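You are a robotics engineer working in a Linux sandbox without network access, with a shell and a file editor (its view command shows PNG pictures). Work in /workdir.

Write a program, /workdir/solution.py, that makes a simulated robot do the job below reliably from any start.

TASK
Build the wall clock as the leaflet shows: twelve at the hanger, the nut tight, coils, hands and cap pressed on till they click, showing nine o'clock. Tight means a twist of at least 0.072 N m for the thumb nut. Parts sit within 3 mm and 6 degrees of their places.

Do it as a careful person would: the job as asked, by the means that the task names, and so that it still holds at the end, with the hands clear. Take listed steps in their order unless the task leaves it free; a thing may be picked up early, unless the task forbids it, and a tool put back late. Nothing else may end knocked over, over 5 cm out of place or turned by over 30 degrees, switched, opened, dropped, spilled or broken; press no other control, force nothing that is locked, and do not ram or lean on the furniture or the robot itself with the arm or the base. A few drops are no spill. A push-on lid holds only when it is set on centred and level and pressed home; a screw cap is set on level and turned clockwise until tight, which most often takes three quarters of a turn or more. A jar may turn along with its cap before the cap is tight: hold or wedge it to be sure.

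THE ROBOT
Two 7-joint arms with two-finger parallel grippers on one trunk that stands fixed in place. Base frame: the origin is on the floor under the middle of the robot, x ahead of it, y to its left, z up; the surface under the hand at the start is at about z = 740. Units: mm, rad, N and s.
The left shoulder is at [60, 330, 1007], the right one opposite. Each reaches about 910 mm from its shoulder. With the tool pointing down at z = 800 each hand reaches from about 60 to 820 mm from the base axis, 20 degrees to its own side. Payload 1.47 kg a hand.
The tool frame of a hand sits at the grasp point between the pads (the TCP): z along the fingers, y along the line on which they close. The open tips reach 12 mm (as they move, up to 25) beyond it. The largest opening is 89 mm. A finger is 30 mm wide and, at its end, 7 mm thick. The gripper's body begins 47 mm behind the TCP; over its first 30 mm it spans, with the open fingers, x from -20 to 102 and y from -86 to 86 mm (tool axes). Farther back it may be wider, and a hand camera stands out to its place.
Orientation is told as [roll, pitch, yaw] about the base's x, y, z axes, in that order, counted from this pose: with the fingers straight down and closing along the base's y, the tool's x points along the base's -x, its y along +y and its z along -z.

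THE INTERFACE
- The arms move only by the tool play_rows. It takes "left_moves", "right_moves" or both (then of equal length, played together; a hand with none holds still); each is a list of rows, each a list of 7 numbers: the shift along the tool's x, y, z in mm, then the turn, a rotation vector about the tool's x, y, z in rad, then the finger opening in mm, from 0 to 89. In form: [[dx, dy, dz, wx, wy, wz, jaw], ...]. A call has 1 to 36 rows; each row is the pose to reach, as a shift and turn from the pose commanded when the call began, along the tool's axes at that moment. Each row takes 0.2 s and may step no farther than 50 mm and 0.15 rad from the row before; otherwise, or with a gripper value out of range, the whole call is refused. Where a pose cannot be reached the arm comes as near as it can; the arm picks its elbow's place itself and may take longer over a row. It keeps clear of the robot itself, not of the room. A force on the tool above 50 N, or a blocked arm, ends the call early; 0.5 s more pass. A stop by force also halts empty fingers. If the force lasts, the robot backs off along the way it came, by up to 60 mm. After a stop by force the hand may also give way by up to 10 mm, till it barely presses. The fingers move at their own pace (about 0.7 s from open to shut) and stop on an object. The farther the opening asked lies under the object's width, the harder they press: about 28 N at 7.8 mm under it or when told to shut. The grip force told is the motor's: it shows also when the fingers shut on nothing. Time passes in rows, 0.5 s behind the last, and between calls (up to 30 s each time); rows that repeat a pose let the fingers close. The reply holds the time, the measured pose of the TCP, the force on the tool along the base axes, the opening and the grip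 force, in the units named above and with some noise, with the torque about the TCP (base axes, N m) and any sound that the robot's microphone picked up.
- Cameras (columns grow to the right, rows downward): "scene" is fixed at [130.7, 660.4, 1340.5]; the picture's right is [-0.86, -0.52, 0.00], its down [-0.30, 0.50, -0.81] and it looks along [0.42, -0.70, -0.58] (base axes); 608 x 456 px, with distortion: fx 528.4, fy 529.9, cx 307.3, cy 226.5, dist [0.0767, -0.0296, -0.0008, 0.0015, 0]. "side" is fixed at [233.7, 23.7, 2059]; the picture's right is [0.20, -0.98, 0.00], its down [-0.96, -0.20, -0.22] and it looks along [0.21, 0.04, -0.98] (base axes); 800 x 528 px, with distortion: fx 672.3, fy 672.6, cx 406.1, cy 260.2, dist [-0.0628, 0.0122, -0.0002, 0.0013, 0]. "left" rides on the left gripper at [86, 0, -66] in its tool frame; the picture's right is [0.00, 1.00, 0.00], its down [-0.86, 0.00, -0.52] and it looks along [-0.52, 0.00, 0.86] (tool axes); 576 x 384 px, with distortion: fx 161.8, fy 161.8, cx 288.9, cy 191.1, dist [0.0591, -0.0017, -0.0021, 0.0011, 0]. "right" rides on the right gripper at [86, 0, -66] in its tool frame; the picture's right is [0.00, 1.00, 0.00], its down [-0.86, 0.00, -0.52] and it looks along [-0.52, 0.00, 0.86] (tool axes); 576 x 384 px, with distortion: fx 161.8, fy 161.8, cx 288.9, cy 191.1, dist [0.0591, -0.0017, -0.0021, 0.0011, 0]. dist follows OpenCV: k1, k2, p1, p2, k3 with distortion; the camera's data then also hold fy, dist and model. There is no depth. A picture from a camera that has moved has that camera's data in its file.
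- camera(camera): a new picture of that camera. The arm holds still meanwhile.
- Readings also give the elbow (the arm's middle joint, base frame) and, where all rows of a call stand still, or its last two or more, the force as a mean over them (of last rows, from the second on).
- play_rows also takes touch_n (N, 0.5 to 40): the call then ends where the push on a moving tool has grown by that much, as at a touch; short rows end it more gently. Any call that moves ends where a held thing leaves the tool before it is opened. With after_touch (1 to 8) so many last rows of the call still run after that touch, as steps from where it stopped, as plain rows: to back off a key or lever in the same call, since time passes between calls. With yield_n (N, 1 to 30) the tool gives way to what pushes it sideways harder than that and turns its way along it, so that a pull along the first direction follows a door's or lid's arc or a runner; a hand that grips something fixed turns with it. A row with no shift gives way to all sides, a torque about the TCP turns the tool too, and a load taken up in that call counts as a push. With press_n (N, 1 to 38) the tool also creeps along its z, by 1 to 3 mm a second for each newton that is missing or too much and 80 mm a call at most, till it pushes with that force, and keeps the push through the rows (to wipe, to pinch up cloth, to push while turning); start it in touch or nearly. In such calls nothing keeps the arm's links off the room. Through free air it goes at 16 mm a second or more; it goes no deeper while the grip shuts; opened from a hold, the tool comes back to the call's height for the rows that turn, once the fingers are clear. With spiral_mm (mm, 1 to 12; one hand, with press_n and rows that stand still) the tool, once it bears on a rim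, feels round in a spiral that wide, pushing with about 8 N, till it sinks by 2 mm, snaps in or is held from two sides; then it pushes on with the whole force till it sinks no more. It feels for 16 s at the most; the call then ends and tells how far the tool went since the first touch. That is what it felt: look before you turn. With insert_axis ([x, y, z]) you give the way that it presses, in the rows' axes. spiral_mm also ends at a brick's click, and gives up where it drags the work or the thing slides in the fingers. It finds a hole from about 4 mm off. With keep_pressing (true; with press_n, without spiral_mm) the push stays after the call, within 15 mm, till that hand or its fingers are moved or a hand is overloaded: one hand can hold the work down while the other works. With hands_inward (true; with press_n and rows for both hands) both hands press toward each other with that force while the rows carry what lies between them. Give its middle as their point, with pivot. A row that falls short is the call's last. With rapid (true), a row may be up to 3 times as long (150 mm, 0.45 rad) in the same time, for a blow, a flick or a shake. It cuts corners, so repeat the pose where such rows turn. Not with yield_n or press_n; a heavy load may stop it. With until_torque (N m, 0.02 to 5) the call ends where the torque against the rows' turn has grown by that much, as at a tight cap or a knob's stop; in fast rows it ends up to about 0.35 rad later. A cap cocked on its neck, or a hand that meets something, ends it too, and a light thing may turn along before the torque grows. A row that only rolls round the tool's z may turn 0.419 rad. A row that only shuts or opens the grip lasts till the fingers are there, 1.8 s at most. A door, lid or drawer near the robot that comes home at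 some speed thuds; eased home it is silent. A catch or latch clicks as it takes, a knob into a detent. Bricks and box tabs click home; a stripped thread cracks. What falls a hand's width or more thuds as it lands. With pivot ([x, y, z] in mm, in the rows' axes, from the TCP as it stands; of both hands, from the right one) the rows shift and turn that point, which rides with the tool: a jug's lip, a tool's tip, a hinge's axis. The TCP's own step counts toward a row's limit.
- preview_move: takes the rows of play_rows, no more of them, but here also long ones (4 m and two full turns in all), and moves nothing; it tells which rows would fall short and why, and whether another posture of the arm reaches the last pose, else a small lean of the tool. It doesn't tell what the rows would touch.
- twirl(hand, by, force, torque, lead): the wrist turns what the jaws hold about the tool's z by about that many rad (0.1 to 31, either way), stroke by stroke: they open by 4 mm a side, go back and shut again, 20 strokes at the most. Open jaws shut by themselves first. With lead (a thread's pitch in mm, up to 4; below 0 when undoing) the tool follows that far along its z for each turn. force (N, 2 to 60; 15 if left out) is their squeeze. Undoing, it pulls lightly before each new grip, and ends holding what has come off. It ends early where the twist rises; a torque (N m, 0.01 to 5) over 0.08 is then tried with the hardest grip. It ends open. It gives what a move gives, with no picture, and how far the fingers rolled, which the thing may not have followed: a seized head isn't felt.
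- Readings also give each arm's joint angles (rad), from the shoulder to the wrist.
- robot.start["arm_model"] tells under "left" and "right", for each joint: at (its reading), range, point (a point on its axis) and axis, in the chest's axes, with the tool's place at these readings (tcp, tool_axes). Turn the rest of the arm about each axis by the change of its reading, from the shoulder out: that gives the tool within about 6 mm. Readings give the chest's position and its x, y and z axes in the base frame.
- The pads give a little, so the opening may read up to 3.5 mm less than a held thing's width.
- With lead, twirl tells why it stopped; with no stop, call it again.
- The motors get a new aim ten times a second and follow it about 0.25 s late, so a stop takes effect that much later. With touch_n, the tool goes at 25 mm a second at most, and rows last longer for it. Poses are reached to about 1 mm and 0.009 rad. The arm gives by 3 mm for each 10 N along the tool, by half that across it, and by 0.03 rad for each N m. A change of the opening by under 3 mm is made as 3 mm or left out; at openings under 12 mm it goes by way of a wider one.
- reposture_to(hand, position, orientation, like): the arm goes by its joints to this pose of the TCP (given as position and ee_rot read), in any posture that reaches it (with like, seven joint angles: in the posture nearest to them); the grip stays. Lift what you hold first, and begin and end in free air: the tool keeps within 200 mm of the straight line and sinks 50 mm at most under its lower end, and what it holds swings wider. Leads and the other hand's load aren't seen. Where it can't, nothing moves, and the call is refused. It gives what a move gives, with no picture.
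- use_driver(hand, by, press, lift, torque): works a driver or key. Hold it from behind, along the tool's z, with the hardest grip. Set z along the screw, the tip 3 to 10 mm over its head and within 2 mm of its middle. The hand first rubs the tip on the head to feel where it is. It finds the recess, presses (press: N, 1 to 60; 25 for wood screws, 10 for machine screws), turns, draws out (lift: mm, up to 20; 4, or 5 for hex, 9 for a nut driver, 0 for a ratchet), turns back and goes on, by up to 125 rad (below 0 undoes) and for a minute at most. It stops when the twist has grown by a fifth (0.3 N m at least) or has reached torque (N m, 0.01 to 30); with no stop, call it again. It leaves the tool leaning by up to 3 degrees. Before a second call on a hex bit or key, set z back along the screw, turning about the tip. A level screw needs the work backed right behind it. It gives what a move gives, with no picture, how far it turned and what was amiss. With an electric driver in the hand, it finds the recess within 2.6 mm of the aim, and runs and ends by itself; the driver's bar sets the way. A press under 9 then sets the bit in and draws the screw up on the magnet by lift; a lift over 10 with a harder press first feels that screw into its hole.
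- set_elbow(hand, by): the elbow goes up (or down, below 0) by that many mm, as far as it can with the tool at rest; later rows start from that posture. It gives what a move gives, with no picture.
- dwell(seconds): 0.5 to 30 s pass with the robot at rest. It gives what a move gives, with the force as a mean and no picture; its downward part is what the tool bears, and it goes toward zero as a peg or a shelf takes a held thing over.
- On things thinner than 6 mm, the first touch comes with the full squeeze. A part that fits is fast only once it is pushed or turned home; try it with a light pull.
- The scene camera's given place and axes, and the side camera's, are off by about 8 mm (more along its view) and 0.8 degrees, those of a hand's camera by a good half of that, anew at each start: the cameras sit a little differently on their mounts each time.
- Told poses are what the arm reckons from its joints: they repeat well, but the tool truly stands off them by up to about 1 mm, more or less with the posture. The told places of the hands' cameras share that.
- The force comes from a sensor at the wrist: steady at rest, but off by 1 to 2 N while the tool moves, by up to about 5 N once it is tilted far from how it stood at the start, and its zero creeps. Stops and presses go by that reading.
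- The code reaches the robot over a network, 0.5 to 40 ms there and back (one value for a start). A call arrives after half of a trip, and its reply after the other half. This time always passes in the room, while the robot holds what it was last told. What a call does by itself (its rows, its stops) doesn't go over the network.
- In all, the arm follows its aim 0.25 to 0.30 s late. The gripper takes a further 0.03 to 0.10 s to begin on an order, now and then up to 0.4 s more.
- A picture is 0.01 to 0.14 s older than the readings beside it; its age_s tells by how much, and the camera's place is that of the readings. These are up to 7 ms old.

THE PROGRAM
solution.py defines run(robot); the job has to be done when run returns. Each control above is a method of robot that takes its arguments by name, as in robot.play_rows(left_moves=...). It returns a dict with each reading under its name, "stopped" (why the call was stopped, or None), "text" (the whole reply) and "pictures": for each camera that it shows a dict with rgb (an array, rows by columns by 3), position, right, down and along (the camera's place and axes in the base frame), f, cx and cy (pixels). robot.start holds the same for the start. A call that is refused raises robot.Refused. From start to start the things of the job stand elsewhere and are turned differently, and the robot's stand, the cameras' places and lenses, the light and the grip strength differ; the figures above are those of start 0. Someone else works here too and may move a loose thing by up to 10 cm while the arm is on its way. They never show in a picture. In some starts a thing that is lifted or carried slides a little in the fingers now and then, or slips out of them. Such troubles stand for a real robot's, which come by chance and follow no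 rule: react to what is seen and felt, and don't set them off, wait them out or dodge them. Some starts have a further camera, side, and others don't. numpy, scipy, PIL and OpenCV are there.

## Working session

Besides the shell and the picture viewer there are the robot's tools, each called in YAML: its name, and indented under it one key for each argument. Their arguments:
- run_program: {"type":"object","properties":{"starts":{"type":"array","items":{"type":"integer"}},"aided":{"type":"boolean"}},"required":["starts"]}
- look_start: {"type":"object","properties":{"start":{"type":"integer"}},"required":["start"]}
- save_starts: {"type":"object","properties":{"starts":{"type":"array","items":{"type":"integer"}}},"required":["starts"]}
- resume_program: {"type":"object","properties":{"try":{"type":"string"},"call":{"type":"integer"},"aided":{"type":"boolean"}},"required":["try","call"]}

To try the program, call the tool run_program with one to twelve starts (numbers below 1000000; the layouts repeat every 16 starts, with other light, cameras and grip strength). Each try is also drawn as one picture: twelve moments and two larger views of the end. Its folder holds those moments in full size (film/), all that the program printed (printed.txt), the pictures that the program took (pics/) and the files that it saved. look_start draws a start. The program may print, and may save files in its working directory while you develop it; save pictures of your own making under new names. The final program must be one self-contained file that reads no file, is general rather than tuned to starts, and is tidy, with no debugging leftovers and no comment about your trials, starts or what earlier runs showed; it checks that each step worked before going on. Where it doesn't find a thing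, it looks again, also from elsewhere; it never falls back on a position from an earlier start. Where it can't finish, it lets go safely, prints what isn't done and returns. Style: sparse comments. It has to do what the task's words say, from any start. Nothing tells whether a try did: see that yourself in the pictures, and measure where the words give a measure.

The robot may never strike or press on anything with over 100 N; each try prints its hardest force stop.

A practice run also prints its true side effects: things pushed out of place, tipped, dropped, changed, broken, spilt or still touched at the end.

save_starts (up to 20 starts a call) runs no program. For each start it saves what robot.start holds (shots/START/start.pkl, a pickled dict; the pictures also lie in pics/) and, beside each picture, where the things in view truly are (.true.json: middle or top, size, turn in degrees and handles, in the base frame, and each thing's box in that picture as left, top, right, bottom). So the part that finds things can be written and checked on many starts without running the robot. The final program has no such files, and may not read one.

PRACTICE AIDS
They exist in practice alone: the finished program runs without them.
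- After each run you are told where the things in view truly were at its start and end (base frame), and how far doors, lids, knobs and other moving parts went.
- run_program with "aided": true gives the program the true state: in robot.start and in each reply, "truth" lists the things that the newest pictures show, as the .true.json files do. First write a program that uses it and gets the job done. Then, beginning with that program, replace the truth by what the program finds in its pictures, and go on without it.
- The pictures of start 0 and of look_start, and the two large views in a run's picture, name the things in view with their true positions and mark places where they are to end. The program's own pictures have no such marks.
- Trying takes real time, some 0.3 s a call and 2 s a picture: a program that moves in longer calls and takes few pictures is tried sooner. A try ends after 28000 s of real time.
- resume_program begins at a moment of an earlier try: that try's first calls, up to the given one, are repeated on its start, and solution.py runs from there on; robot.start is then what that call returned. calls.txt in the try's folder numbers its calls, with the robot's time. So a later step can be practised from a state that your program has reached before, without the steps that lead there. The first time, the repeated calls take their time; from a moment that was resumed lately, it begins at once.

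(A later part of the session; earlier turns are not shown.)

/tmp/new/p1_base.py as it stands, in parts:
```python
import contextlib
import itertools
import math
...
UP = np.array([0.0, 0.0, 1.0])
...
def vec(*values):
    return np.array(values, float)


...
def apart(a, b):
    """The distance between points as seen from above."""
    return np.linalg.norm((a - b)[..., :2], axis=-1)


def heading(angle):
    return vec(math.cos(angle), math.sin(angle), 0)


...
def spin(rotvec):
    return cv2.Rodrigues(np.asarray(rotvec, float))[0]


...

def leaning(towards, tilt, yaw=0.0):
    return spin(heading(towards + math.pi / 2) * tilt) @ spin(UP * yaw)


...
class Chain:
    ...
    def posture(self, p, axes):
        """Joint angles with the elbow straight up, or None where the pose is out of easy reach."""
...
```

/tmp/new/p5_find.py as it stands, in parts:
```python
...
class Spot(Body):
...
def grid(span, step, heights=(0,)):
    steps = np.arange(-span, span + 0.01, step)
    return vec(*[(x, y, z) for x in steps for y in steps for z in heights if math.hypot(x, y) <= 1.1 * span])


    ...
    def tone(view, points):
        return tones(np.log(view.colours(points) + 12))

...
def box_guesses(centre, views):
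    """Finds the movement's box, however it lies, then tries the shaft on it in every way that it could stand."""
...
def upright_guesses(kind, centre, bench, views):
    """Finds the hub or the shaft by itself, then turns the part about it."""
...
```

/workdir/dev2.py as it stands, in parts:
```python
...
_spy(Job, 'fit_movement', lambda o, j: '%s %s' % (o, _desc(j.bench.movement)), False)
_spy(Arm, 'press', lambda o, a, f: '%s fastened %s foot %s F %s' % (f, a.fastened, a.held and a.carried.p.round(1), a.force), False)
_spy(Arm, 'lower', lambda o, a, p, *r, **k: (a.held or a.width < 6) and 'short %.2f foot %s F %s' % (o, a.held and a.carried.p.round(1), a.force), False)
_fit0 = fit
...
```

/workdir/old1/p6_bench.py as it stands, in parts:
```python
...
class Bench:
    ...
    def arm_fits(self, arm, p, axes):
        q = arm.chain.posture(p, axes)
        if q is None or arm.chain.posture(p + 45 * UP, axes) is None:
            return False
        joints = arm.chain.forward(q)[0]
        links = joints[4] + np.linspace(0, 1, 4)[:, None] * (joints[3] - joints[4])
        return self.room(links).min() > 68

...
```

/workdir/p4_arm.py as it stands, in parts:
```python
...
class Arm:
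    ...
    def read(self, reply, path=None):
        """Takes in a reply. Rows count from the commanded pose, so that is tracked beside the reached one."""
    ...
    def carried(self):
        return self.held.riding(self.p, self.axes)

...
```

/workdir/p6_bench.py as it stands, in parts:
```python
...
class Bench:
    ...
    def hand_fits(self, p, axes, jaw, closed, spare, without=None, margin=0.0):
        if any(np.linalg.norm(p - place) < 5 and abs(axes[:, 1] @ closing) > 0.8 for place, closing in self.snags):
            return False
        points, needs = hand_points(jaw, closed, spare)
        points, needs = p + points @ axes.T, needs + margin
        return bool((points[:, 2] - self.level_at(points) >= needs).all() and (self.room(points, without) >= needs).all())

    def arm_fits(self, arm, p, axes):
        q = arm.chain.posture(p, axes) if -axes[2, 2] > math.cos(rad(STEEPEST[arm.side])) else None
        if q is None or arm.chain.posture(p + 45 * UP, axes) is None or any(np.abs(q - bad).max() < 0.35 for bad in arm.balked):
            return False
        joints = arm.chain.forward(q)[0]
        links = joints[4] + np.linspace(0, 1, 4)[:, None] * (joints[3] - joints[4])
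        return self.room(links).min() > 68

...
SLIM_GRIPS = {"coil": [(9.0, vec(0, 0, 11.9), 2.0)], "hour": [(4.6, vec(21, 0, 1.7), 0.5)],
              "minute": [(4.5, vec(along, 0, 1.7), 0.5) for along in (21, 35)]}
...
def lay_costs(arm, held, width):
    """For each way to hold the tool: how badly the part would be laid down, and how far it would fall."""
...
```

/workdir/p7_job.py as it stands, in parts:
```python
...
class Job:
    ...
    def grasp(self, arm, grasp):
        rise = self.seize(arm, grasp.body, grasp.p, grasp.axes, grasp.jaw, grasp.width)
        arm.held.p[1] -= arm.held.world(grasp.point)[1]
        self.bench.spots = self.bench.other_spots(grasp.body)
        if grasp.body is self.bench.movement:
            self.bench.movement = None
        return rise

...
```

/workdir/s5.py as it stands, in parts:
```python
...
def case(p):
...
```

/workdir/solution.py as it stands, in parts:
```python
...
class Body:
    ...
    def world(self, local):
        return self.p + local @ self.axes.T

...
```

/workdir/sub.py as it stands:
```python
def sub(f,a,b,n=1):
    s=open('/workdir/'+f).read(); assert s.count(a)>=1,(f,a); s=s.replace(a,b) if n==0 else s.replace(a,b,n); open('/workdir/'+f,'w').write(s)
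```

```bash
cd /workdir && cat p7_job.py
```

```text
OVERVIEW = ((610, 260), (610, 20), (490, -130), (470, 90), (490, 330))
SURVEY = {"right": ((-145, -330), (-5, -200), (35, -330)), "left": ((5, 90), (-205, -20), (-205, -220), (100, -60))}
FARTHER_SURVEY = {"right": ((-250, -420), (-60, -120)), "left": ((-190, 190), (60, 260), (-150, 400), (50, 420))}
# Over the face's underside: where a part's foot ends, and how much higher it may stand once it has found its post.
SEATS = {"coil": (4, 3.0), "nut": (4, 6.8), "hour": (13, 3.0), "minute": (20.5, 3.5), "cap": (28.4, 2.5)}
# For a push with the finger tips: their opening, and the height of the part.
PUSHES = {"coil": (2, 16.4), "hour": (7.5, 6.8), "minute": (5.5, 6.7), "cap": (2, 11.5)}
SHAFT_PLACE = (CASE_FLOOR - FACE_SEAT) * UP


class Job:
    def __init__(self, robot):
        self.robot, self.bench = robot, Bench()
        self.arms = self.left, self.right = Arm(robot, "left"), Arm(robot, "right")
        self.busy, self.offered, self.nut_top, self.misses, self.doubts = None, False, UP, [], 0

    def go(self, arm, p, axes, jaw=None):
        if self.busy not in (None, arm):
            self.park(self.busy)
        self.busy = arm
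        arm.travel(p, axes, self.bench.peaks(), jaw)

    def park(self, arm):
        """The last stretch goes by the joints, which keeps the elbow from swinging out."""
        arm.travel(PARKED[arm.side] + vec(170, 0, 0), tool_axes(0), self.bench.peaks())
        arm.fold()

    def nearer(self, place):
        left, right = (apart(place, arm.shoulder) for arm in self.arms)
        return self.left if left < max(700, right + 20) else self.right

    def look_around(self, arm, target, count, offset=0.0, farther=1.0):
        outward = bearing(target - arm.shoulder)
        sides = outward + (np.arange(count) + 0.5 + offset) * 2 * math.pi / count - math.pi
        poses = [pose for pose in (self.bench.vantage(arm, target, side, farther) for side in sides) if pose]
        poses.sort(key=lambda pose: wrap(bearing(pose[1][:, 0]) - outward), reverse=wrap(bearing(arm.axes[:, 0]) - outward) > 0)
        views = []
        for p, axes in poses if len(poses) > 1 else ():
            self.go(arm, p, axes, 89)
            views.append(arm.look())
        return views

    def look_down(self, arm, eye, azimuth, tilt=0.0):
        for turn in (0, 30, -30, 60, -60, 100, -100):
            axes = tool_axes(azimuth + rad(turn), tilt)
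            if arm.chain.posture(eye - axes @ LENS_PLACE, axes) is not None:
                self.go(arm, eye - axes @ LENS_PLACE, axes, 89)
                return [arm.look()]
        return []

    def prepare(self):
        for arm in self.arms[::-1]:
            arm.fold()
        views = self.overview()
        for arm, aside in ((self.right, -440), (self.left, 380)):
            self.go(arm, vec(500, self.bench.board.p[1] + aside, 830), tool_axes(0), 89)
            arm.finger_views = [arm.look()]
            arm.grip(30)
            arm.finger_views.append(arm.look())
            arm.grip(89)
            arm.mount = calibrate(arm.mount, arm.finger_views)
        for view in views:
            view.set_mount(self.left.mount)
        read_overview(self.bench, views)
        self.sight_face(recalibrate=True)
        self.survey()
        return True

    def overview(self, least=2, ignored=()):
        views = []
        for count, (x, y) in enumerate(OVERVIEW, 1):
            views += self.look_down(self.left, vec(x, y, 1080), 0, rad(35))
            if count >= least and read_overview(self.bench, views, ignored):
                return views
        raise Trouble("the work board, the case or the face isn't in sight")

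    def survey(self, wide=False):
        views = []
        for arm in self.arms if self.busy is self.left else self.arms[::-1]:
            for x, y in SURVEY[arm.side] + FARTHER_SURVEY[arm.side] * wide:
                views += self.look_down(arm, self.bench.board.world(vec(x, y, 200)), rad(70 if arm is self.left else -80))
        read_survey(self.bench, views)

    def confirm(self, body, least):
        """What keeps turning up in the same place may only be hard to see, so a little less is asked each time."""
        self.doubts = self.doubts + 1 if body.score < least * 0.9 ** min(self.doubts, 3) else 0
        if self.doubts:
            self.overview()
            raise Trouble(f"the {NAMES[body.kind]} isn't where it was seen")

    def sight_face(self, recalibrate=False):
        arm, face = self.left, self.bench.face
        views = self.look_around(arm, face.world(4 * UP), 4, farther=1.25)
        dial = find_dial(face, views) if views else Body("dial", face.p)
        self.confirm(dial, 0.28)
        if recalibrate and dial.tilt < rad(3):
            level = min((TABLE, BOARD_TOP, BOARD_TOP + NEST_PLACE[2]), key=lambda level: abs(level - dial.p[2]))
            dial = Body("dial", vec(*dial.p[:2], level), spin(UP * dial.yaw))
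            arm.mount = calibrate(arm.mount, arm.finger_views, dial, views)
            fit(dial, views, (1.5, 1, 0.8))
        face.p, face.axes = dial.p, dial.axes

    def sight_case(self):
        case, others = self.bench.case, [self.bench.movement] if self.bench.movement else []
        views = self.look_around(self.left, case.p + 20 * UP, 4, farther=1.15)
        self.confirm(fit(slide(case, views, grid(8, 1), others), views, freedom=FLAT, others=others), 0.2)
        return views

    def sight_post(self, pin):
        """Measures where the clock stands, from around one of its pins or else its shaft."""
        clock = self.bench.face
        views = self.look_around(self.left, clock.world(22 * UP if pin is None else pin + 8 * UP), 3)
        self.confirm(fit(slide(clock, views, grid(5, 1)), views, (2.5, 1.5, 1), FLAT), 0.2)
        return Body("shaft", clock.world(SHAFT_PLACE)) if pin is None else Body("pin", clock.world(pin)), views

    def leads(self, kind, sweep):
        """Places where such a part may lie; those that have led to nothing come last."""
        if kind == "movement":
            return [self.bench.movement.middle] if self.bench.movement else []

        def doubt(spot):
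            return spot.unlike[kind] + 2 * sum(missed == kind and apart(spot.p, place) < 15 for missed, place in self.misses)

        likely = sorted((spot for spot in self.bench.spots if spot.unlike[kind] < 4 + 1.5 * sweep), key=doubt)
        return [spot.p for spot in likely[:1 + 2 * sweep]]

    def find(self, kind):
        for sweep in range(4):
            if sweep and kind == "movement":
                self.overview(len(OVERVIEW), [place for missed, place in self.misses if missed == kind and sweep == 2])
            elif sweep:
                self.survey(wide=sweep > 1)
            for place in self.leads(kind, sweep):
                self.misses.append((kind, place))
                body = self.examine(kind, place, sweep)
                if body:
                    self.misses.pop()
                    return body
        raise Unfinished(f"no {NAMES[kind]} was found")

    def examine(self, kind, place, sweep):
        bench, arm, views = self.bench, self.nearer(place), []
        for count, offset, sure in ((4, 0.0, 1.0 if kind == "cap" else 0.46), (3, 0.2, 0.0)):
            target = vec(*place[:2], bench.level_at(place) + 5)
            views += self.look_around(arm, target, count, offset, 1.3 if kind == "movement" else 1.0)
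            places = views and ([place] if kind == "movement" else update_spots(bench, views, kind, place))
            if not places:
                return None
            poses = next(filter(None, (identify(bench, kind, place, views, sweep) for place in places)), None)
            place = poses[0].middle if poses else places[0]
            if poses and poses[0].score > sure:
                if kind == "movement":
                    bench.movement = poses[0]
                return self.feel_cap(poses) if kind == "cap" and poses[0].tilt < rad(100) else poses[0]
        return None

    def feel_cap(self, poses):
        """A cap that lies aslant looks much like an upright one, but stands higher."""
        plan = plan_feeling(self.bench, self.arms, poses[0])
        if not plan:
            return poses[0]
        arm, places, axes = plan
        self.go(arm, places[0] + 20 * UP, axes, 4)
        heights = []
        for place in places:
            arm.move(place + 20 * UP, step=10)
            heights.append(arm.lower(place - 2 * UP, 17, 2.5))
            arm.move(place + 20 * UP, step=6)
        height = heights[0] - heights[1]
        if not 8.5 < height < 15:
            raise Trouble("the cap isn't felt where it was seen")
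        return next(pose for pose in poses if (pose.tilt < LEVEL) == (height < 11.25))

    def seize(self, arm, body, p, axes, jaw, width):
        """Comes down on the part, looking once more that it is still there, and shuts the fingers."""
        closing, name = axes[:, 1], NAMES[body.kind]
        rise = unit(UP - closing * closing[2])
        self.go(arm, p + (36 if body.kind == "movement" else 24) * rise, axes, jaw)
        check = fit(body.copy(), [arm.look()], (2, 1.2, 0.8), SHIFTS[:2])
        if check.score < (0.1 if body.kind == "cap" else 0.2) or np.linalg.norm(check.p - body.p) > 2.5:
            raise Trouble(f"the {name} has moved")
        if arm.lower(p) > 2.5:
            self.bench.snags.append((p, closing))
            raise Trouble(f"something is in the way of the fingers at the {name}")
        if arm.stopped:
            arm.move(arm.p + 0.7 * rise)
        arm.grip(0)
        if abs(arm.width - width) > 2.5:
            arm.grip(jaw)
            raise Trouble(f"the grip missed the {name}")
        arm.held, arm.held_width = body.within(arm.p, arm.axes), arm.width
        return rise

    def grasp(self, arm, grasp):
        rise = self.seize(arm, grasp.body, grasp.p, grasp.axes, grasp.jaw, grasp.width)
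        arm.held.p[1] -= arm.held.world(grasp.point)[1]
        self.bench.spots = self.bench.other_spots(grasp.body)
        if grasp.body is self.bench.movement:
            self.bench.movement = None
        return rise

    def take(self, arm, grasp):
        rise = self.grasp(arm, grasp)
        arm.move(arm.aim + 20 * rise, step=8)

    def release(self, arm, opening=6.0):
        body, arm.held = arm.carried, None
        arm.grip(arm.width + opening)
        arm.move(arm.aim + 45 * UP, step=12)
        return body

    def nest(self, yaw):
        return Body("dial", self.bench.board.world(NEST_PLACE), spin(UP * yaw))

    def laying_pose(self, arm):
        bench, kind = self.bench, arm.held.kind
        if kind == "dial":
            return tool_for(arm.held, self.nest(arm.carried.yaw))
        stages = bench.stages((self.left, arm), {"movement": 42, "minute": 30, "hour": 22}.get(kind, 12))
        pose = plan_laying(bench, arm, sorted(stages, key=lambda stage: apart(stage, arm.carried.middle) < 25))
        if pose is None:
            raise Unfinished(f"there is no room to lay down the {NAMES[kind]}")
        return pose

    def lay_down(self, arm):
        """Where the part touches down too early, something may lie there, so another place is tried."""
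        for last in (arm.held.kind == "dial", True):
            p, axes = self.laying_pose(arm)
            self.go(arm, p + 26 * UP, axes)
            if arm.lower(p - 0.5 * UP, 22, 3) < 6 or last:
                break
            self.bench.spots.append(Spot(vec(*arm.carried.middle[:2], self.bench.level_at(arm.carried.middle))))
            arm.move(p + 40 * UP, step=10)
        way = toppling(arm.carried) * vec(1, 1, 0)
        if way.any():
            rows = straight((arm.aim, axes), (arm.aim + way, axes), 1.7)[:34]
            arm.play(rows[:1] * 2 + rows, press_n=4.0, insert_axis=(-arm.aim_axes[2]).tolist())
        self.expect(self.release(arm, 10))

    def expect(self, body):
        """Notes about where a part that has left the fingers lies."""
        bench, place = self.bench, vec(*body.middle[:2], self.bench.level_at(body.middle))
        if body.kind == "dial":
            bench.face = Body("face", body.p, body.axes)
        elif body.kind == "movement":
            bench.movement = rough_movement(place)
        else:
            bench.spots.append(Spot(place, LOOKS[body.kind]))
        if body.kind == "nut":
            self.nut_top = body.axes[:, 2]

    def roll(self, body, arm, line, axes):
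        self.go(arm, line[0] + 14 * UP, axes, 4)
        down, up = (np.outer(heights, UP) for heights in ((10, 7, 5, 3.5, 2, 1, 0), (0, 1, 2, 4, 8, 16, 30)))
        arm.play([(p, axes) for p in (*(line[0] + down), *line, *(line[-1] + up))], touch_n=14.0)
        self.bench.spots = self.bench.other_spots(body)
        self.expect(Body(body.kind, body.p + (line[-1] - line[0]) / 2, body.axes))

    def drag(self, body, arm, line, axes):
        self.go(arm, line[0] + 20 * UP, axes, 4)
        arm.lower(line[0] - 2 * UP, 12, 2.5)
        arm.play([(vec(*p[:2], arm.aim[2]), axes) for p in (line[0], line[0], *line, line[-1])], press_n=3.5)
        arm.move(arm.aim + 35 * UP, step=10)
        self.bench.spots = self.bench.other_spots(body)
        self.expect(Body(body.kind, body.p + line[-1] - line[0], body.axes))

    def ferry(self, body, arm, grasp):
        self.take(arm, grasp)
        self.lay_down(arm)

    def fetch(self, kind, goals, body=None):
        """Ends with the part upright in the left hand, after laying it over and nearer as often as need be."""
        for _ in range(7):
            body = body or self.find(kind)
            body = topped(body, self.nut_top) if kind == "nut" else body
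            grasp = plan_fitting(self.bench, self.left, body, goals)
            if grasp:
                return self.take(self.left, grasp)
            self.shift(body)
            body = None
        raise Trouble(f"the {NAMES[kind]} won't lie upright")

    def shift(self, body):
        """A shadow next to the part can pass for a neighbour, so in the second round the fingers rely on touch there."""
        means = (plan_rolling, self.roll), (plan_ferry, self.ferry), (plan_dragging, self.drag)
        for count in (2, 3):
            for plan, act in means[:count]:
                way = plan(self.bench, self.arms, body)
                if way:
                    return act(body, *way)
            self.bench.spots = [Spot(spot.p) if apart(spot.p, body.p) < 45 else spot for spot in self.bench.spots]
        self.misses.append((body.kind, body.middle))
        raise Trouble(f"the fingers can't get at the {NAMES[body.kind]}")

    def hover(self, goal, height):
        """Brings the held part over its place and makes sure of how it lies in the fingers."""
        arm, self.offered = self.left, True
        p, axes = tool_for(arm.held, goal)
        self.go(arm, p + height * UP, axes)
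        arm.held = held_as_seen(arm.carried, arm.look()).within(arm.p, arm.axes)
        p, axes = tool_for(arm.held, goal)
        arm.move(p + height * UP, axes)
        return p

    def ease_in(self, p, play, slow):
        """Lowers the held part; where it stands on the top of its post, it feels round lightly till it slips on."""
        arm = self.left
        for tried, radius in enumerate((1.0, 1.0, 2.0, 2.0, None)):
            if arm.lower(p - 1.5 * UP, slow, 3.0) - 1.5 < play + 0.3 * tried:
                return
            if radius:
                level = vec(*p[:2], arm.p[2])
                rows = [level + radius * share * heading(18 * share) for share in np.sqrt(np.linspace(0, 1, 33))] + [level] * 2
                arm.play([(row, arm.aim_axes) for row in rows], press_n=3.0)
                p = vec(*arm.p[:2], p[2])
        raise Trouble(f"the {NAMES[arm.held.kind]} doesn't go on")

    def fit_movement(self):
        bench, views = self.bench, self.sight_case()
        goal = Body("movement", bench.case.p + CASE_FLOOR * UP, bench.case.axes)
        if bench.movement_in:
            bench.movement = seen = fit(goal.copy(), views, others=[bench.case])
            if seen.score > 0.3 and np.linalg.norm(seen.p - goal.p) < 2.5 and seen.tilt < rad(3):
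                return True
            bench.movement_in = False
            self.overview()
        self.fetch("movement", [goal])
        self.ease_in(self.hover(goal, 26), 2.0, 20)
        self.release(self.left, 10)
        bench.movement, bench.movement_in = goal, True
        return False

    def carry_face(self, goal):
        arm, face = self.left, self.bench.face
        self.seize(arm, Body("dial", face.p, face.axes), *plan_pinch(self.bench, arm, goal), 26, 8)
        arm.move(arm.aim + 40 * UP, step=8)
        self.ease_in(self.hover(goal, 46), 2.5, 18)
        self.expect(self.release(arm, 10))

    def fit_face(self):
        bench = self.bench
        self.sight_face()
        face, seat = bench.face, bench.case.p + FACE_SEAT * UP
        if apart(face.p, seat) > 165:
            if not self.offered or self.fit_movement():
                self.carry_face(Body("dial", vec(*bench.movement.p[:2], seat[2]), bench.case.axes))
            return False
        level = abs(face.p[2] - seat[2]) < 2 and face.tilt < rad(1.5)
        if not (level and apart(face.p, seat) < 5 and abs(wrap(face.yaw - bench.case.yaw)) < rad(6)):
            self.carry_face(self.nest(face.yaw))
            return False
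        posts = [Body("pin", pin) for pin in PINS] + [Body("shaft", SHAFT_PLACE)]
        bench.face = Body("face", vec(*face.p[:2], seat[2]), spin(UP * face.yaw), face.solids + posts)
        bench.movement, bench.face_on = None, True
        return True

    def fit_small(self, kind, pin=None):
        bench, arm, clock = self.bench, self.left, self.bench.face
        post, views = self.sight_post(pin)
        level = clock.p[2] + SEATS[kind][0]
        mounted = on_post(kind, vec(*post.p[:2], level), views, clock) if self.offered else None
        if not mounted:
            arm.fastened = False
            fit(slide(post, views, grid(1.5, 0.25), [clock]), views, (1.2, 0.8, 0.8), SHIFTS[:2], [clock])
        seat = vec(*(mounted or post).p[:2], level)
        yaws = clock.yaw + (vec(POINTING[kind]) if kind in POINTING else np.radians(np.arange(0, 360, 15)))
        goals = [Body(kind, seat, spin(UP * yaw)) for yaw in yaws]
        if mounted:
            bench.spots = [spot for spot in bench.spots if apart(spot.p, seat) > 32]
        if arm.fastened and kind in POINTING and abs(wrap(mounted.yaw - yaws[0])) > rad(3.5):
            self.set_hand(mounted, goals[0])
        elif arm.fastened and (kind != "nut" or mounted.p[2] < level + 2.4):
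            clock.solids = clock.solids + [Body(kind, seat, mounted.axes).within(clock.p, clock.axes)]
            return True
        elif mounted and kind == "nut" and self.nut_top[2] > 0:
            self.tighten(mounted, goals)
        else:
            self.fetch(kind, goals, mounted)
            self.put_on(goals, (9.6 if pin is not None else 32.4) - SEATS[kind][0])
        return False

    def put_on(self, goals, post_height):
        arm, kind = self.left, self.left.held.kind
        goal = seat_for(self.bench, arm, arm.held, goals)
        if goal is None:
            raise Trouble(f"the {NAMES[kind]} lies awkwardly in the fingers")
        p = self.hover(goal, post_height + 8)
        self.ease_in(p, SEATS[kind][1], 40)
        if kind == "nut" and arm.p[2] - p[2] < 2.5:
            arm.held = topped(arm.carried, -UP).within(arm.p, arm.axes)
            raise Trouble("the nut slides over the thread, so it is upside down")
        if kind == "nut":
            return self.screw_down(p)
        if not arm.fastened:
            arm.press(22.0)
        self.release(arm)
        if not arm.fastened:
            self.push_home(goal)

    def push_home(self, goal):
        arm, (jaw, height) = self.left, PUSHES[goal.kind]
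        p = goal.p + (height + tip_depth(jaw)) * UP
        arm.move(p + 20 * UP, jaw=jaw, step=10, hold=4)
        if arm.lower(p - UP, 10) < 5.5:
            arm.press(32.0)
        arm.move(arm.aim + 40 * UP, step=12)

    def screw_down(self, seated):
        """The tool drifts as it twirls, so it is centred often. A nut that never meets a stop is upside down."""
        arm, told = self.left, ""
        arm.held = None
        for _ in range(13):
            told += arm.read(self.robot.twirl(hand=arm.side, by=4.8, force=20.0, torque=0.1, lead=0.8))
            arm.grip(33)
            if arm.fastened:
                break
            arm.move(seated + 1.5 * UP, tool_axes(bearing(arm.axes[:, 0])), step=2, hold=1)
        self.nut_top = UP if "stopped" in told else -UP
        arm.move(arm.aim + 45 * UP, step=12)

    def grasp_mounted(self, mounted, goals, grip=None):
        grasp = plan_fitting(self.bench, self.left, mounted, goals, grip)
        if not grasp:
            raise Trouble(f"the fingers can't get at the {NAMES[mounted.kind]}")
        self.grasp(self.left, grasp)

    def tighten(self, nut, goals):
        """Where a tight nut stands too high, the hanger has ridden up on a peg, so the clock is first drawn off it."""
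        arm, case, seat = self.left, self.bench.case, goals[0].p
        self.grasp_mounted(nut, goals)
        if arm.fastened:
            seat, axes = vec(*case.p[:2], seat[2]), spin(UP * (case.yaw - self.bench.face.yaw)) @ arm.carried.axes
            for aside in (2.0, -2.0, 0.0):
                arm.move(*tool_for(arm.held, Body("nut", vec(*seat[:2], nut.p[2]) + aside * case.axes[:, 1], axes)), step=1, hold=1)
        arm.fastened = False
        self.screw_down(tool_for(arm.held, Body("nut", seat, arm.carried.axes))[0])

    def set_hand(self, hand, goal):
        """A clock hand that has clicked on askew is turned by its pointer till it comes free, and then set right."""
        arm, error = self.left, wrap(goal.yaw - hand.yaw)
        self.grasp_mounted(hand, [goal], POINTER_GRIP)
        hub = arm.carried.p

        def swing(start, end):
            yaws = np.linspace(start, end, 2 + int(abs(end - start) / rad(1.5)))
            arm.follow([tool_for(arm.held, Body(hand.kind, hub, spin(UP * yaw))) for yaw in (*yaws, end, end)])
            return end

        yaw = hand.yaw
        while arm.fastened and abs(yaw - hand.yaw) < rad(24):
            yaw = swing(yaw, yaw + math.copysign(rad(3.5), error))
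        swing(yaw, hand.yaw + error)
        self.release(arm, 10)

    def recover(self):
        """Lays down what is still held, notes where a lost part fell, and lifts the hand clear."""
        arm, held = self.busy, self.busy and self.busy.held
        if held:
            arm.held = None
            arm.grip(0)
            peaks = self.bench.peaks()
            at_post = (peaks[apart(peaks, arm.p) < 25, 2] > arm.p[2] - 26).any()
            if not arm.fastened and arm.width > (arm.held_width - 2.5 if at_post else 1.2):
                arm.held, arm.held_width = held, arm.width
            else:
                if not arm.fastened:
                    self.expect(held.riding(arm.p, arm.axes))
                arm.grip(arm.width + 8)
        if arm and arm.aim[2] < 880:
            arm.move(arm.aim + 40 * UP, step=10)
        if arm and arm.balked and not arm.held:
            arm.move(arm.aim + 80 * unit(PARKED[arm.side] - arm.aim), step=20)
        if held and arm.held:
            self.lay_down(arm)
        elif held and held.kind in ("dial", "movement"):
            self.overview(len(OVERVIEW))

    def attempt(self, step, *arguments):
        """A step looks whether its part is in place, and tries to put it there if not."""
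        self.offered = self.left.fastened = troubled = False
        self.left.balked, self.right.balked, self.bench.snags = [], [], []
        for _ in range(14):
            try:
                if troubled:
                    self.recover()
                troubled = False
                if step(*arguments):
                    return
            except (Trouble, self.robot.Refused) as trouble:
                print("Once more, as", trouble)
                troubled = True
        raise Unfinished("it went wrong too often")

    def finish(self):
        for arm in self.arms:
            if arm.held:
                arm.held = None
                arm.lower(vec(*arm.aim[:2], TABLE + 20), 60, 3)
                arm.grip(arm.width + 10)
                arm.move(arm.aim + 45 * UP, step=12)
        if self.busy:
            with contextlib.suppress(Trouble, self.robot.Refused):
                self.park(self.busy)


def run(robot):
    job = Job(robot)
    steps = [("finding the parts", job.prepare), ("movement", job.fit_movement), ("face", job.fit_face)]
    steps += [("coil", job.fit_small, "coil", pin) for pin in PINS]
    steps += [(NAMES[kind], job.fit_small, kind) for kind in ("nut", "hour", "minute", "cap")]
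    try:
        while steps:
            job.attempt(*steps[0][1:])
            steps.pop(0)
        print("The clock is built.")
    except Unfinished as reason:
        print(f"Stopped, as {reason}. Not done:", ", ".join(step[0] for step in steps))
    job.finish()
```

```bash
cd /workdir && cat > wrapl.py <<'EOF'
import ast, re
files = 'p1_base.py p2_shapes.py p3_view.py p4_arm.py p5_find.py p6_bench.py p6_read.py p7_job.py'.split()
def wrap(line):
    stack, cands, q = [], [], None
    for i, ch in enumerate(line):
        if q:
            if ch == q: q = None
            continue
        if ch in '"\'': q = ch
        elif ch in '([{': stack.append(i)
        elif ch in ')]}':
            if stack: stack.pop()
        elif ch == ' ' and stack:
            rest = line[i + 1:]
            pri = 0 if rest.startswith('for ') else 1 if line[i - 1] == ',' else 1 if re.match(r'(if|and|or|else) ', rest) else 3 if re.match(r'[+&|] ', rest) else None
            if pri is not None and i <= 120 and stack[-1] + 1 + len(rest) <= 120:
                cands.append((len(stack), pri, -i, stack[-1] + 1))
    if not cands: return None
    d, pri, i, ind = min(cands); i = -i
    return [line[:i], ' ' * ind + line[i + 1:]]
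for f in files:
    src = open(f).read(); out = []
    for n, line in enumerate(src.split('\n'), 1):
        if len(line) > 120:
            w = None if '"""' in line else wrap(line)
            if w: print('\n'.join(w)); out += w; continue
            print('!!', f, n, line.strip()[:50])
        out.append(line)
    new = '\n'.join(out)
    assert ast.dump(ast.parse(new)) == ast.dump(ast.parse(src))
    open(f + '.w', 'w').write(new)
EOF
python3 wrapl.py
```

```text
            q[joint] += math.atan2(np.cross(tool[:, line], axes[:, line]) @ joint_axes[joint],
                                   tool[:, line] @ axes[:, line])
        return np.maximum((p @ self.normals.T - self.levels).max(-1),
                          np.maximum(self.low - p[..., 2], p[..., 2] - self.high))
!! p4_arm.py 90 """Pushes down and eases off in steps, aiming a li
        reply = self.robot.reposture_to(hand=self.side, position=p.tolist(), orientation=angles.tolist(),
                                        like=q.tolist())
        count, labels, stats, _ = cv2.connectedComponentsWithStats(cv2.morphologyEx(mask, cv2.MORPH_OPEN,
                                                                                    np.ones((3, 3))))
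        stripe = np.median([np.take(seen, np.clip(np.arange(length) + k * stride, 0, length - 1), axis)
                            for k in range(-7, 8)], 0)
        self.unlike = {kind: 2.5 if look is None
                       else np.linalg.norm(np.subtract(look, usual) / vec(0.15, 0.17, 0.1, 0.25))
    alike = [best.axes @ spin(vec(flip, 0, 0)) @ spin(UP * quarter * math.pi / 2) for flip in (0, math.pi)
             for quarter in range(4)]
        guesses, shifts = upright_guesses(kind, centre, bench, views) + box_guesses(centre, views), grid(2, 1,
                                                                                                         (-1, 0, 1))
        likely = sorted((fit(body.copy(), views, (3, 2, 1.2), FREE, others) for body in guesses[:45]),
                        key=lambda body: -body.score)
    fitted = [body for body in fitted if body.tilt > (1 + (kind in ROUND)) * LEVEL
              or body.p[2] > bench.level_at(body.middle) + 3]
            flat = slide(Body(kind, vec(*guess.p[:2], level), spin(UP * guess.yaw)), views,
                         grid(4, 0.8, (-0.4, 0.4, 1.2)), others)
STANDS = ([box((x - 5, x + 5), (143, 247), (0, 10), 50) for x in (-40, 40)]
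          + [Tube(76, 0, CASE_FLOOR, at=CASE_PLACE[:2])]
          + [Tube(7, 0, high, at=(x, side * y)) for x, y, high in ((-100.5, 51.5, 17), (7, 71.5, 17), (57, 17, 26))
             for side in (1, -1)]
        return bool((points[:, 2] - self.level_at(points) >= needs).all()
                    and (self.room(points, without) >= needs).all())
        if q is None or arm.chain.posture(p + 45 * UP, axes) is None or any(np.abs(q - bad).max() < 0.35
                                                                            for bad in arm.balked):
        choices = [tool_axes(azimuth + rad(turn), rad(tilt)) for turn in range(0, 360, 15)
                   for tilt in (-25, -12, 0, 15, 30)]
BOX_GRIP, EDGE_GRIP, POINTER_GRIP = (55.5, vec(-8, 0, 7.5), 3.0), (6.5, vec(0, 0, 3.2), 3.0), (4.6, vec(21.5, 0, 1.7),
                                                                                               1.9)
        lines = [spin(body.axes[:, 2] * rad(turn)) @ unit(np.cross(body.axes[:, 2], UP))
                 for turn in (0, 20, -20, 40, -40)]
    ways = [(0, usual, line) for line in lines] + [(40, grip, line) for grip in SLIM_GRIPS.get(body.kind, ())
                                                   for line in lines]
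        ways += [(40, usual, spin(body.axes[:, 2] * rad(turn)) @ line) for line in lines
                 for turn in (25, -25, 50, -50, 90)]
        for arm, across, depth in itertools.product(able, (0, 4, -4, 7, -7, 10, -10, 11.5, -11.5),
                                                    (-1, 0.5, 2, 3.5, 5, 7, 9)):
            cost = dearer + lay_costs(arm, grasp.held,
                                      grasp.width)[0].min() + 0.15 * abs(tilt) + 0.4 * askew + 0.3 * abs(across)
            options += [(cost + more, arm, axes, across, depth, spare, grip)
                        for spare, more in ((4, 0), (1, 8), (-1.5, 60))]
                bench.hand_fits(p, axes, 4, 4, 2, cap) and bench.arm_fits(arm, p, axes) for p in (under + 10 * UP,
                                                                                                  beside + 1.5 * UP)):
!! p6_bench.py 283 """The arm, and the line along which its finger ti
    ways = [way for way in ways
            if all(bench.room(skin + share * way + 1.5 * UP, body).min() > 0 for share in np.arange(1, 0.1, -0.2))]
!! p6_read.py 65 """The movement is black but glossy, so it is told
        usual = vec(*[np.median(tone[surface & shown], 0) for surface in surfaces if shown[surface].any()]).reshape(-1,
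                                                                                                                    3)
    lump = near & (total / count > 0.19) & (abs(from_face - 78) > 8) & (apart(points,
                                                                              bench.case.world(vec(90, 0, 0))) > 22)
    plan = Plan(bench.board.p, bench.board.yaw, (-370, 180), (-460, 400), 1.5,
                lambda points: bench.level_at(points) + 4)
    warmth = np.ma.array([tones(np.log(view.colours(ring) + 12))[:, 1] for view in views],
                         mask=[~view.sees(ring) for view in views])
        poses.sort(key=lambda pose: wrap(bearing(pose[1][:, 0]) - outward),
                   reverse=wrap(bearing(arm.axes[:, 0]) - outward) > 0)
                views += self.look_down(arm, self.bench.board.world(vec(x, y, 200)),
                                        rad(70 if arm is self.left else -80))
            return spot.unlike[kind] + 2 * sum(missed == kind and apart(spot.p, place) < 15
                                               for missed, place in self.misses)
!! p7_job.py 286 """A shadow next to the part can pass for a neighb
                rows = [level + radius * share * heading(18 * share)
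                        for share in np.sqrt(np.linspace(0, 1, 33))] + [level] * 2
                arm.move(*tool_for(arm.held, Body("nut", vec(*seat[:2], nut.p[2]) + aside * case.axes[:, 1], axes)),
                         step=1, hold=1)
```

```bash
cd /workdir && for f in p1_base p2_shapes p3_view p4_arm p5_find p6_bench p6_read p7_job; do mv $f.py.w $f.py; done
sed -n 88,91p p4_arm.py; grep -n -B3 -A4 "connectedComponentsWithStats(cv2.morph" p5_find.py; grep -n -B2 -A4 "guesses, shifts = upright" p5_find.py; grep -n -B3 -A4 "arm.balked):" p6_bench.py; grep -n -B2 -A4 "^BOX_GRIP" p6_bench.py;  grep -n -B3 -A22 "ways = \[(0, usual" p6_bench.py; grep -n -B8 -A5 "beside + 1.5 \* UP" p6_bench.py; grep -n '"""The arm, and' p6_bench.py; sed -n 62,84p p6_read.py; sed -n 36,48p p4_arm.py
```

```text
    def press(self, force):
        """Pushes down and eases off in steps, aiming a little toward the shoulder because the loaded arm stretches out."""
        way = self.aim_axes.T @ unit(0.36 * unit((self.shoulder - self.p) * vec(1, 1, 0)) - UP)
27-
28-    def largest(self, mask, close=5):
29-        mask = cv2.morphologyEx(mask.astype(np.uint8), cv2.MORPH_CLOSE, np.ones((close, close)))
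30:        count, labels, stats, _ = cv2.connectedComponentsWithStats(cv2.morphologyEx(mask, cv2.MORPH_OPEN,
31-                                                                                    np.ones((3, 3))))
32-        return self.points[labels == 1 + stats[1:, 4].argmax()] if count > 1 else np.zeros((0, 3))
33-
34-
238-    centre = vec(*centre[:2], top)
239-    if kind == "movement":
240:        guesses, shifts = upright_guesses(kind, centre, bench, views) + box_guesses(centre, views), grid(2, 1,
241-                                                                                                         (-1, 0, 1))
242-    elif kind in POINTING:
243-        guesses = hand_guesses(kind, centre, views) + upright_guesses(kind, centre, bench, views)
244-        for body in guesses:
86-    def arm_fits(self, arm, p, axes):
87-        q = arm.chain.posture(p, axes) if -axes[2, 2] > math.cos(rad(STEEPEST[arm.side])) else None
88-        if q is None or arm.chain.posture(p + 45 * UP, axes) is None or any(np.abs(q - bad).max() < 0.35
89:                                                                            for bad in arm.balked):
90-            return False
91-        joints = arm.chain.forward(q)[0]
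92-        links = joints[4] + np.linspace(0, 1, 4)[:, None] * (joints[3] - joints[4])
93-        return self.room(links).min() > 68
130-GRIPS = {"movement": (8.0, vec(0, 0, 23.5), 5.5), "coil": (21.0, vec(0, 0, 4), 1.0), "nut": (21.6, vec(0, 0, 3.8), 2.0),
131-         "hour": (13.8, vec(0, 0, 3.4), 1.4), "minute": (11.8, vec(0, 0, 3.4), 1.0), "cap": (12.8, vec(0, 0, 5), 3.4)}
132:BOX_GRIP, EDGE_GRIP, POINTER_GRIP = (55.5, vec(-8, 0, 7.5), 3.0), (6.5, vec(0, 0, 3.2), 3.0), (4.6, vec(21.5, 0, 1.7),
133-                                                                                               1.9)
134-# Where there is no room for those: the coil's pearl, and a clock hand's pointer.
135-SLIM_GRIPS = {"coil": [(9.0, vec(0, 0, 11.9), 2.0)], "hour": [(4.6, vec(21, 0, 1.7), 0.5)],
136-              "minute": [(4.5, vec(along, 0, 1.7), 0.5) for along in (21, 35)]}
232-def plan_ferry(bench, arms, body):
233-    """The arm and grasp that take the part up so that it can be laid down as upright as possible."""
234-    options, lines, usual = [], closing_lines(body), grip_of(body)
235:    ways = [(0, usual, line) for line in lines] + [(40, grip, line) for grip in SLIM_GRIPS.get(body.kind, ())
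236-                                                   for line in lines]
237-    if body.kind in POINTING and not on_edge(body):
238-        ways += [(40, usual, spin(body.axes[:, 2] * rad(turn)) @ line) for line in lines
239-                 for turn in (25, -25, 50, -50, 90)]
240-    for (dearer, grip, closing), tilt in itertools.product(ways, (0, 15, -15, 30, -30, 45, 60, 70)):
241-        axes, askew = pitched(closing, rad(tilt)), math.degrees(math.asin(abs(closing[2])))
242-        able = [arm for arm in arms if askew < 45 and bench.arm_fits(arm, Grasp(body, axes, 0, -2, 1, grip).p, axes)]
243-        for arm, across, depth in itertools.product(able, (0, 4, -4, 7, -7, 10, -10, 11.5, -11.5),
244-                                                    (-1, 0.5, 2, 3.5, 5, 7, 9)):
245-            grasp = Grasp(body, axes, across, depth, 1, grip)
246-            cost = dearer + lay_costs(arm, grasp.held,
247-                                      grasp.width)[0].min() + 0.15 * abs(tilt) + 0.4 * askew + 0.3 * abs(across)
248-            cost += 5 * (arm.side == "right") - depth + 5 * max(0, 3.5 - min(depth, 15 - abs(across)))
249-            options += [(cost + more, arm, axes, across, depth, spare, grip)
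250-                        for spare, more in ((4, 0), (1, 8), (-1.5, 60))]
251-    for _, arm, *choice in sorted(options, key=lambda option: option[0]):
252-        grasp = Grasp(body, *choice)
253-        if grasp.fits(bench):
254-            return arm, grasp
255-    return None
256-
257-
282-    """The arm, and the poses in which its shut finger tips would touch the ground under the cap and beside it."""
283-    level = bench.level_at(cap.middle)
284-    under = vec(*cap.middle[:2], level + tip_depth(4))
285-    for arm, turn, side in itertools.product(arms, (0, 45, -45, 90, -90, 135, -135), (1, -1)):
286-        axes = tool_axes(bearing(under - arm.shoulder) + rad(turn))
287-        beside = under + 26 * side * axes[:, 1]
288-        if (bench.level_at(beside + grid(12, 6)) == level).all() and all(
289-                bench.hand_fits(p, axes, 4, 4, 2, cap) and bench.arm_fits(arm, p, axes) for p in (under + 10 * UP,
290:                                                                                                  beside + 1.5 * UP)):
291-            return arm, (under, beside), axes
292-    return None
293-
294-
295-def plan_rolling(bench, arms, body):
282:    """The arm, and the poses in which its shut finger tips would touch the ground under the cap and beside it."""
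296:    """The arm, and the line along which its finger tips roll the round cap, or tip a clock hand's hub, onto its foot."""
318:    """The arm, and the line along which its shut finger tips draw the part by its top out of a corner."""


def grey_lump(bench, plan, views, near):
    """The movement is black but glossy, so it is told by being darker than, or of another hue than, all that it may lie on."""
    points, total, count = plan.points, 0, 1e-9
    on_board, from_face = bench.board.distance(points - UP) < 0, apart(points, bench.face.p)
    surfaces = on_board, near & ~on_board, apart(points, bench.case.p) < 75, from_face < 75
    for view in views:
        image, weight = plan.redraw(view)
        tone, shown = tones(image), (weight > 0) & (image.max(-1) < math.log(260))
        usual = vec(*[np.median(tone[surface & shown], 0) for surface in surfaces if shown[surface].any()]).reshape(-1,
                                                                                                                    3)
        hue = np.linalg.norm((tone[..., None, 1:] - usual[:, 1:]) * (1, 1.6), axis=-1)
        odd = (hue + 0.3 * np.maximum(usual[:, 0] - tone[..., :1] - 0.4, 0)).min(-1, initial=0.35)
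        total, count = total + odd * shown, count + shown
    lump = near & (total / count > 0.19) & (abs(from_face - 78) > 8) & (apart(points,
                                                                              bench.case.world(vec(90, 0, 0))) > 22)
    return plan.largest(cv2.morphologyEx(np.uint8(lump), cv2.MORPH_OPEN, np.ones((7, 7))))


def blockers(bench):
    """The big things, whose images would otherwise be taken for small ones."""
    case, face, on = bench.case, bench.face, bench.face_on
        self.stopped, text = reply.get("stopped"), reply.get("text", "")
        self.listen(text)
        self.p = np.array(reply[self.side + "_position"], float)
        self.axes = Rotation.from_euler("xyz", reply[self.side + "_ee_rot"]).as_matrix() @ DOWN
        self.width = reply[self.side + "_gripper_width"]
        self.force = np.array(reply[self.side + "_force"], float)
        self.q = np.array(reply[self.side + "_joint angles"], float)
        aim = None
        if path and "out of reach" not in text and "now the measured" not in text:
            aim = path[-1]
            if self.stopped:
                fine = [pose for a, b in zip(path, path[1:]) for pose in straight(a, b, 0.25)]
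                aim = min(fine, key=lambda pose: np.linalg.norm(pose[0] - self.p))
```

```bash
cd /workdir && python3 - <<'EOF'
from sub import sub
sub('p1_base.py', 'import contextlib\n', '''"""Builds the wall clock: movement, face, four coils, thumb nut, hour hand, minute hand and cap.

Parts are found by fitting their shapes to the hand cameras' pictures. The left hand fits them; the right one
passes over what lies beyond its reach. Each step ends with a look at whether its part is in place.
"""
import contextlib
''')
sub('p1_base.py', '''def leaning(towards, tilt, yaw=0.0):
    return spin(heading(towards + math.pi / 2) * tilt) @ spin(UP * yaw)''', '''def leaning(towards, tilt):
    return spin(heading(towards + math.pi / 2) * tilt)''')
sub('p4_arm.py', '''        self.force = np.array(reply[self.side + "_force"], float)\n''', '')
sub('p4_arm.py', 'aiming a little toward the shoulder because the loaded arm stretches out.', 'aiming a little toward the shoulder as the loaded arm stretches out.')
sub('p5_find.py', '''        count, labels, stats, _ = cv2.connectedComponentsWithStats(cv2.morphologyEx(mask, cv2.MORPH_OPEN,
                                                                                    np.ones((3, 3))))
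''', '''        mask = cv2.morphologyEx(mask, cv2.MORPH_OPEN, np.ones((3, 3)))
        count, labels, stats, _ = cv2.connectedComponentsWithStats(mask)
''')
sub('p5_find.py', '''        guesses, shifts = upright_guesses(kind, centre, bench, views) + box_guesses(centre, views), grid(2, 1,
                                                                                                         (-1, 0, 1))
''', '''        guesses = upright_guesses(kind, centre, bench, views) + box_guesses(centre, views)
        shifts = grid(2, 1, (-1, 0, 1))
''')
sub('p6_bench.py', '''        if q is None or arm.chain.posture(p + 45 * UP, axes) is None or any(np.abs(q - bad).max() < 0.35
                                                                            for bad in arm.balked):
            return False
''', '''        if q is None or arm.chain.posture(p + 45 * UP, axes) is None:
            return False
        if any(np.abs(q - bad).max() < 0.35 for bad in arm.balked):
            return False
''')
sub('p6_bench.py', '''BOX_GRIP, EDGE_GRIP, POINTER_GRIP = (55.5, vec(-8, 0, 7.5), 3.0), (6.5, vec(0, 0, 3.2), 3.0), (4.6, vec(21.5, 0, 1.7),
                                                                                               1.9)
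''', '''BOX_GRIP = 55.5, vec(-8, 0, 7.5), 3.0
EDGE_GRIP = 6.5, vec(0, 0, 3.2), 3.0
POINTER_GRIP = 4.6, vec(21.5, 0, 1.7), 1.9
''')
sub('p6_bench.py', '''    ways = [(0, usual, line) for line in lines] + [(40, grip, line) for grip in SLIM_GRIPS.get(body.kind, ())
                                                   for line in lines]
''', '''    ways = [(0, usual, line) for line in lines]
    ways += [(40, grip, line) for grip in SLIM_GRIPS.get(body.kind, ()) for line in lines]
''')
sub('p6_bench.py', '''            cost = dearer + lay_costs(arm, grasp.held,
                                      grasp.width)[0].min() + 0.15 * abs(tilt) + 0.4 * askew + 0.3 * abs(across)
''', '''            cost = dearer + lay_costs(arm, grasp.held, grasp.width)[0].min()
            cost += 0.15 * abs(tilt) + 0.4 * askew + 0.3 * abs(across)
''')
sub('p6_bench.py', '''                bench.hand_fits(p, axes, 4, 4, 2, cap) and bench.arm_fits(arm, p, axes) for p in (under + 10 * UP,
                                                                                                  beside + 1.5 * UP)):
''', '''                bench.hand_fits(p, axes, 4, 4, 2, cap) and bench.arm_fits(arm, p, axes)
                for p in (under + 10 * UP, beside + 1.5 * UP)):
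''')
sub('p6_bench.py', '''"""The arm, and the line along which its finger tips roll the round cap, or tip a clock hand's hub, onto its foot."""''',
 '''"""The arm, and the line along which its finger tips roll the cap, or tip a clock hand's hub, onto its foot."""''')
sub('p6_read.py', '''"""The movement is black but glossy, so it is told by being darker than, or of another hue than, all that it may lie on."""''',
 '''"""The movement is black but glossy, so it is told by being darker or of another hue than all it may lie on."""''')
sub('p6_read.py', '''        usual = vec(*[np.median(tone[surface & shown], 0) for surface in surfaces if shown[surface].any()]).reshape(-1,
                                                                                                                    3)
''', '''        usual = [np.median(tone[surface & shown], 0) for surface in surfaces if shown[surface].any()]
        usual = vec(*usual).reshape(-1, 3)
''')
sub('p6_read.py', '''    lump = near & (total / count > 0.19) & (abs(from_face - 78) > 8) & (apart(points,
                                                                              bench.case.world(vec(90, 0, 0))) > 22)
''', '''    clear = (abs(from_face - 78) > 8) & (apart(points, bench.case.world(vec(90, 0, 0))) > 22)
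    lump = near & clear & (total / count > 0.19)
''')
sub('p7_job.py', '''"""A shadow next to the part can pass for a neighbour, so in the second round the fingers rely on touch there."""''',
 '''"""A shadow next to the part can pass for a neighbour, so in the second round the fingers go by touch there."""''')
sub('dev2.py', "a.carried.p.round(1), a.force), False)\n_spy(Arm, 'lower'", "a.carried.p.round(1), ''), False)\n_spy(Arm, 'lower'")
sub('dev2.py', "a.carried.p.round(1), a.force), False)", "a.carried.p.round(1), ''), False)")
EOF
./mk.sh final; awk 'length>120' solution.py | wc -l; wc -l solution.py; python3 -m pyflakes solution.py 2>&1 | head; python3 - <<'EOF'
import ast, collections, builtins
src=open('/workdir/solution.py').read(); t=ast.parse(src)
names=collections.Counter()
for n in ast.walk(t):
    if isinstance(n,ast.Name) and isinstance(n.ctx,ast.Load): names[n.id]+=1
    if isinstance(n,ast.Attribute) and isinstance(n.ctx,ast.Load): names[n.attr]+=1
for n in ast.walk(t):
    if isinstance(n,(ast.FunctionDef,ast.ClassDef)) and not names[n.name] and not n.name.startswith('__'): print('unused def',n.name)
    if isinstance(n,ast.Attribute) and isinstance(n.ctx,ast.Store) and not names[n.attr]: print('unused attr',n.attr)
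    if isinstance(n,ast.Name) and isinstance(n.ctx,ast.Store) and not names[n.id] and n.id!='_': print('unused name',n.id)
    if isinstance(n,ast.FunctionDef):
        used={m.id for m in ast.walk(n) if isinstance(m,ast.Name)}
        for a in n.args.args:
            if a.arg not in used and a.arg!='self': print('unused arg',n.name,a.arg)
EOF
diff <(cat bak_final/solution.py) solution.py | grep -c '^[<>]'; grep -n "print(" solution.py
```

```text
0
1931 solution.py
python3.13: No module named pyflakes
unused def run
unused arg edges eye
unused arg edges eye
unused arg ferry body
122
1903:                print("Once more, as", trouble)
1928:        print("The clock is built.")
1930:        print(f"Stopped, as {reason}. Not done:", ", ".join(step[0] for step in steps))
```

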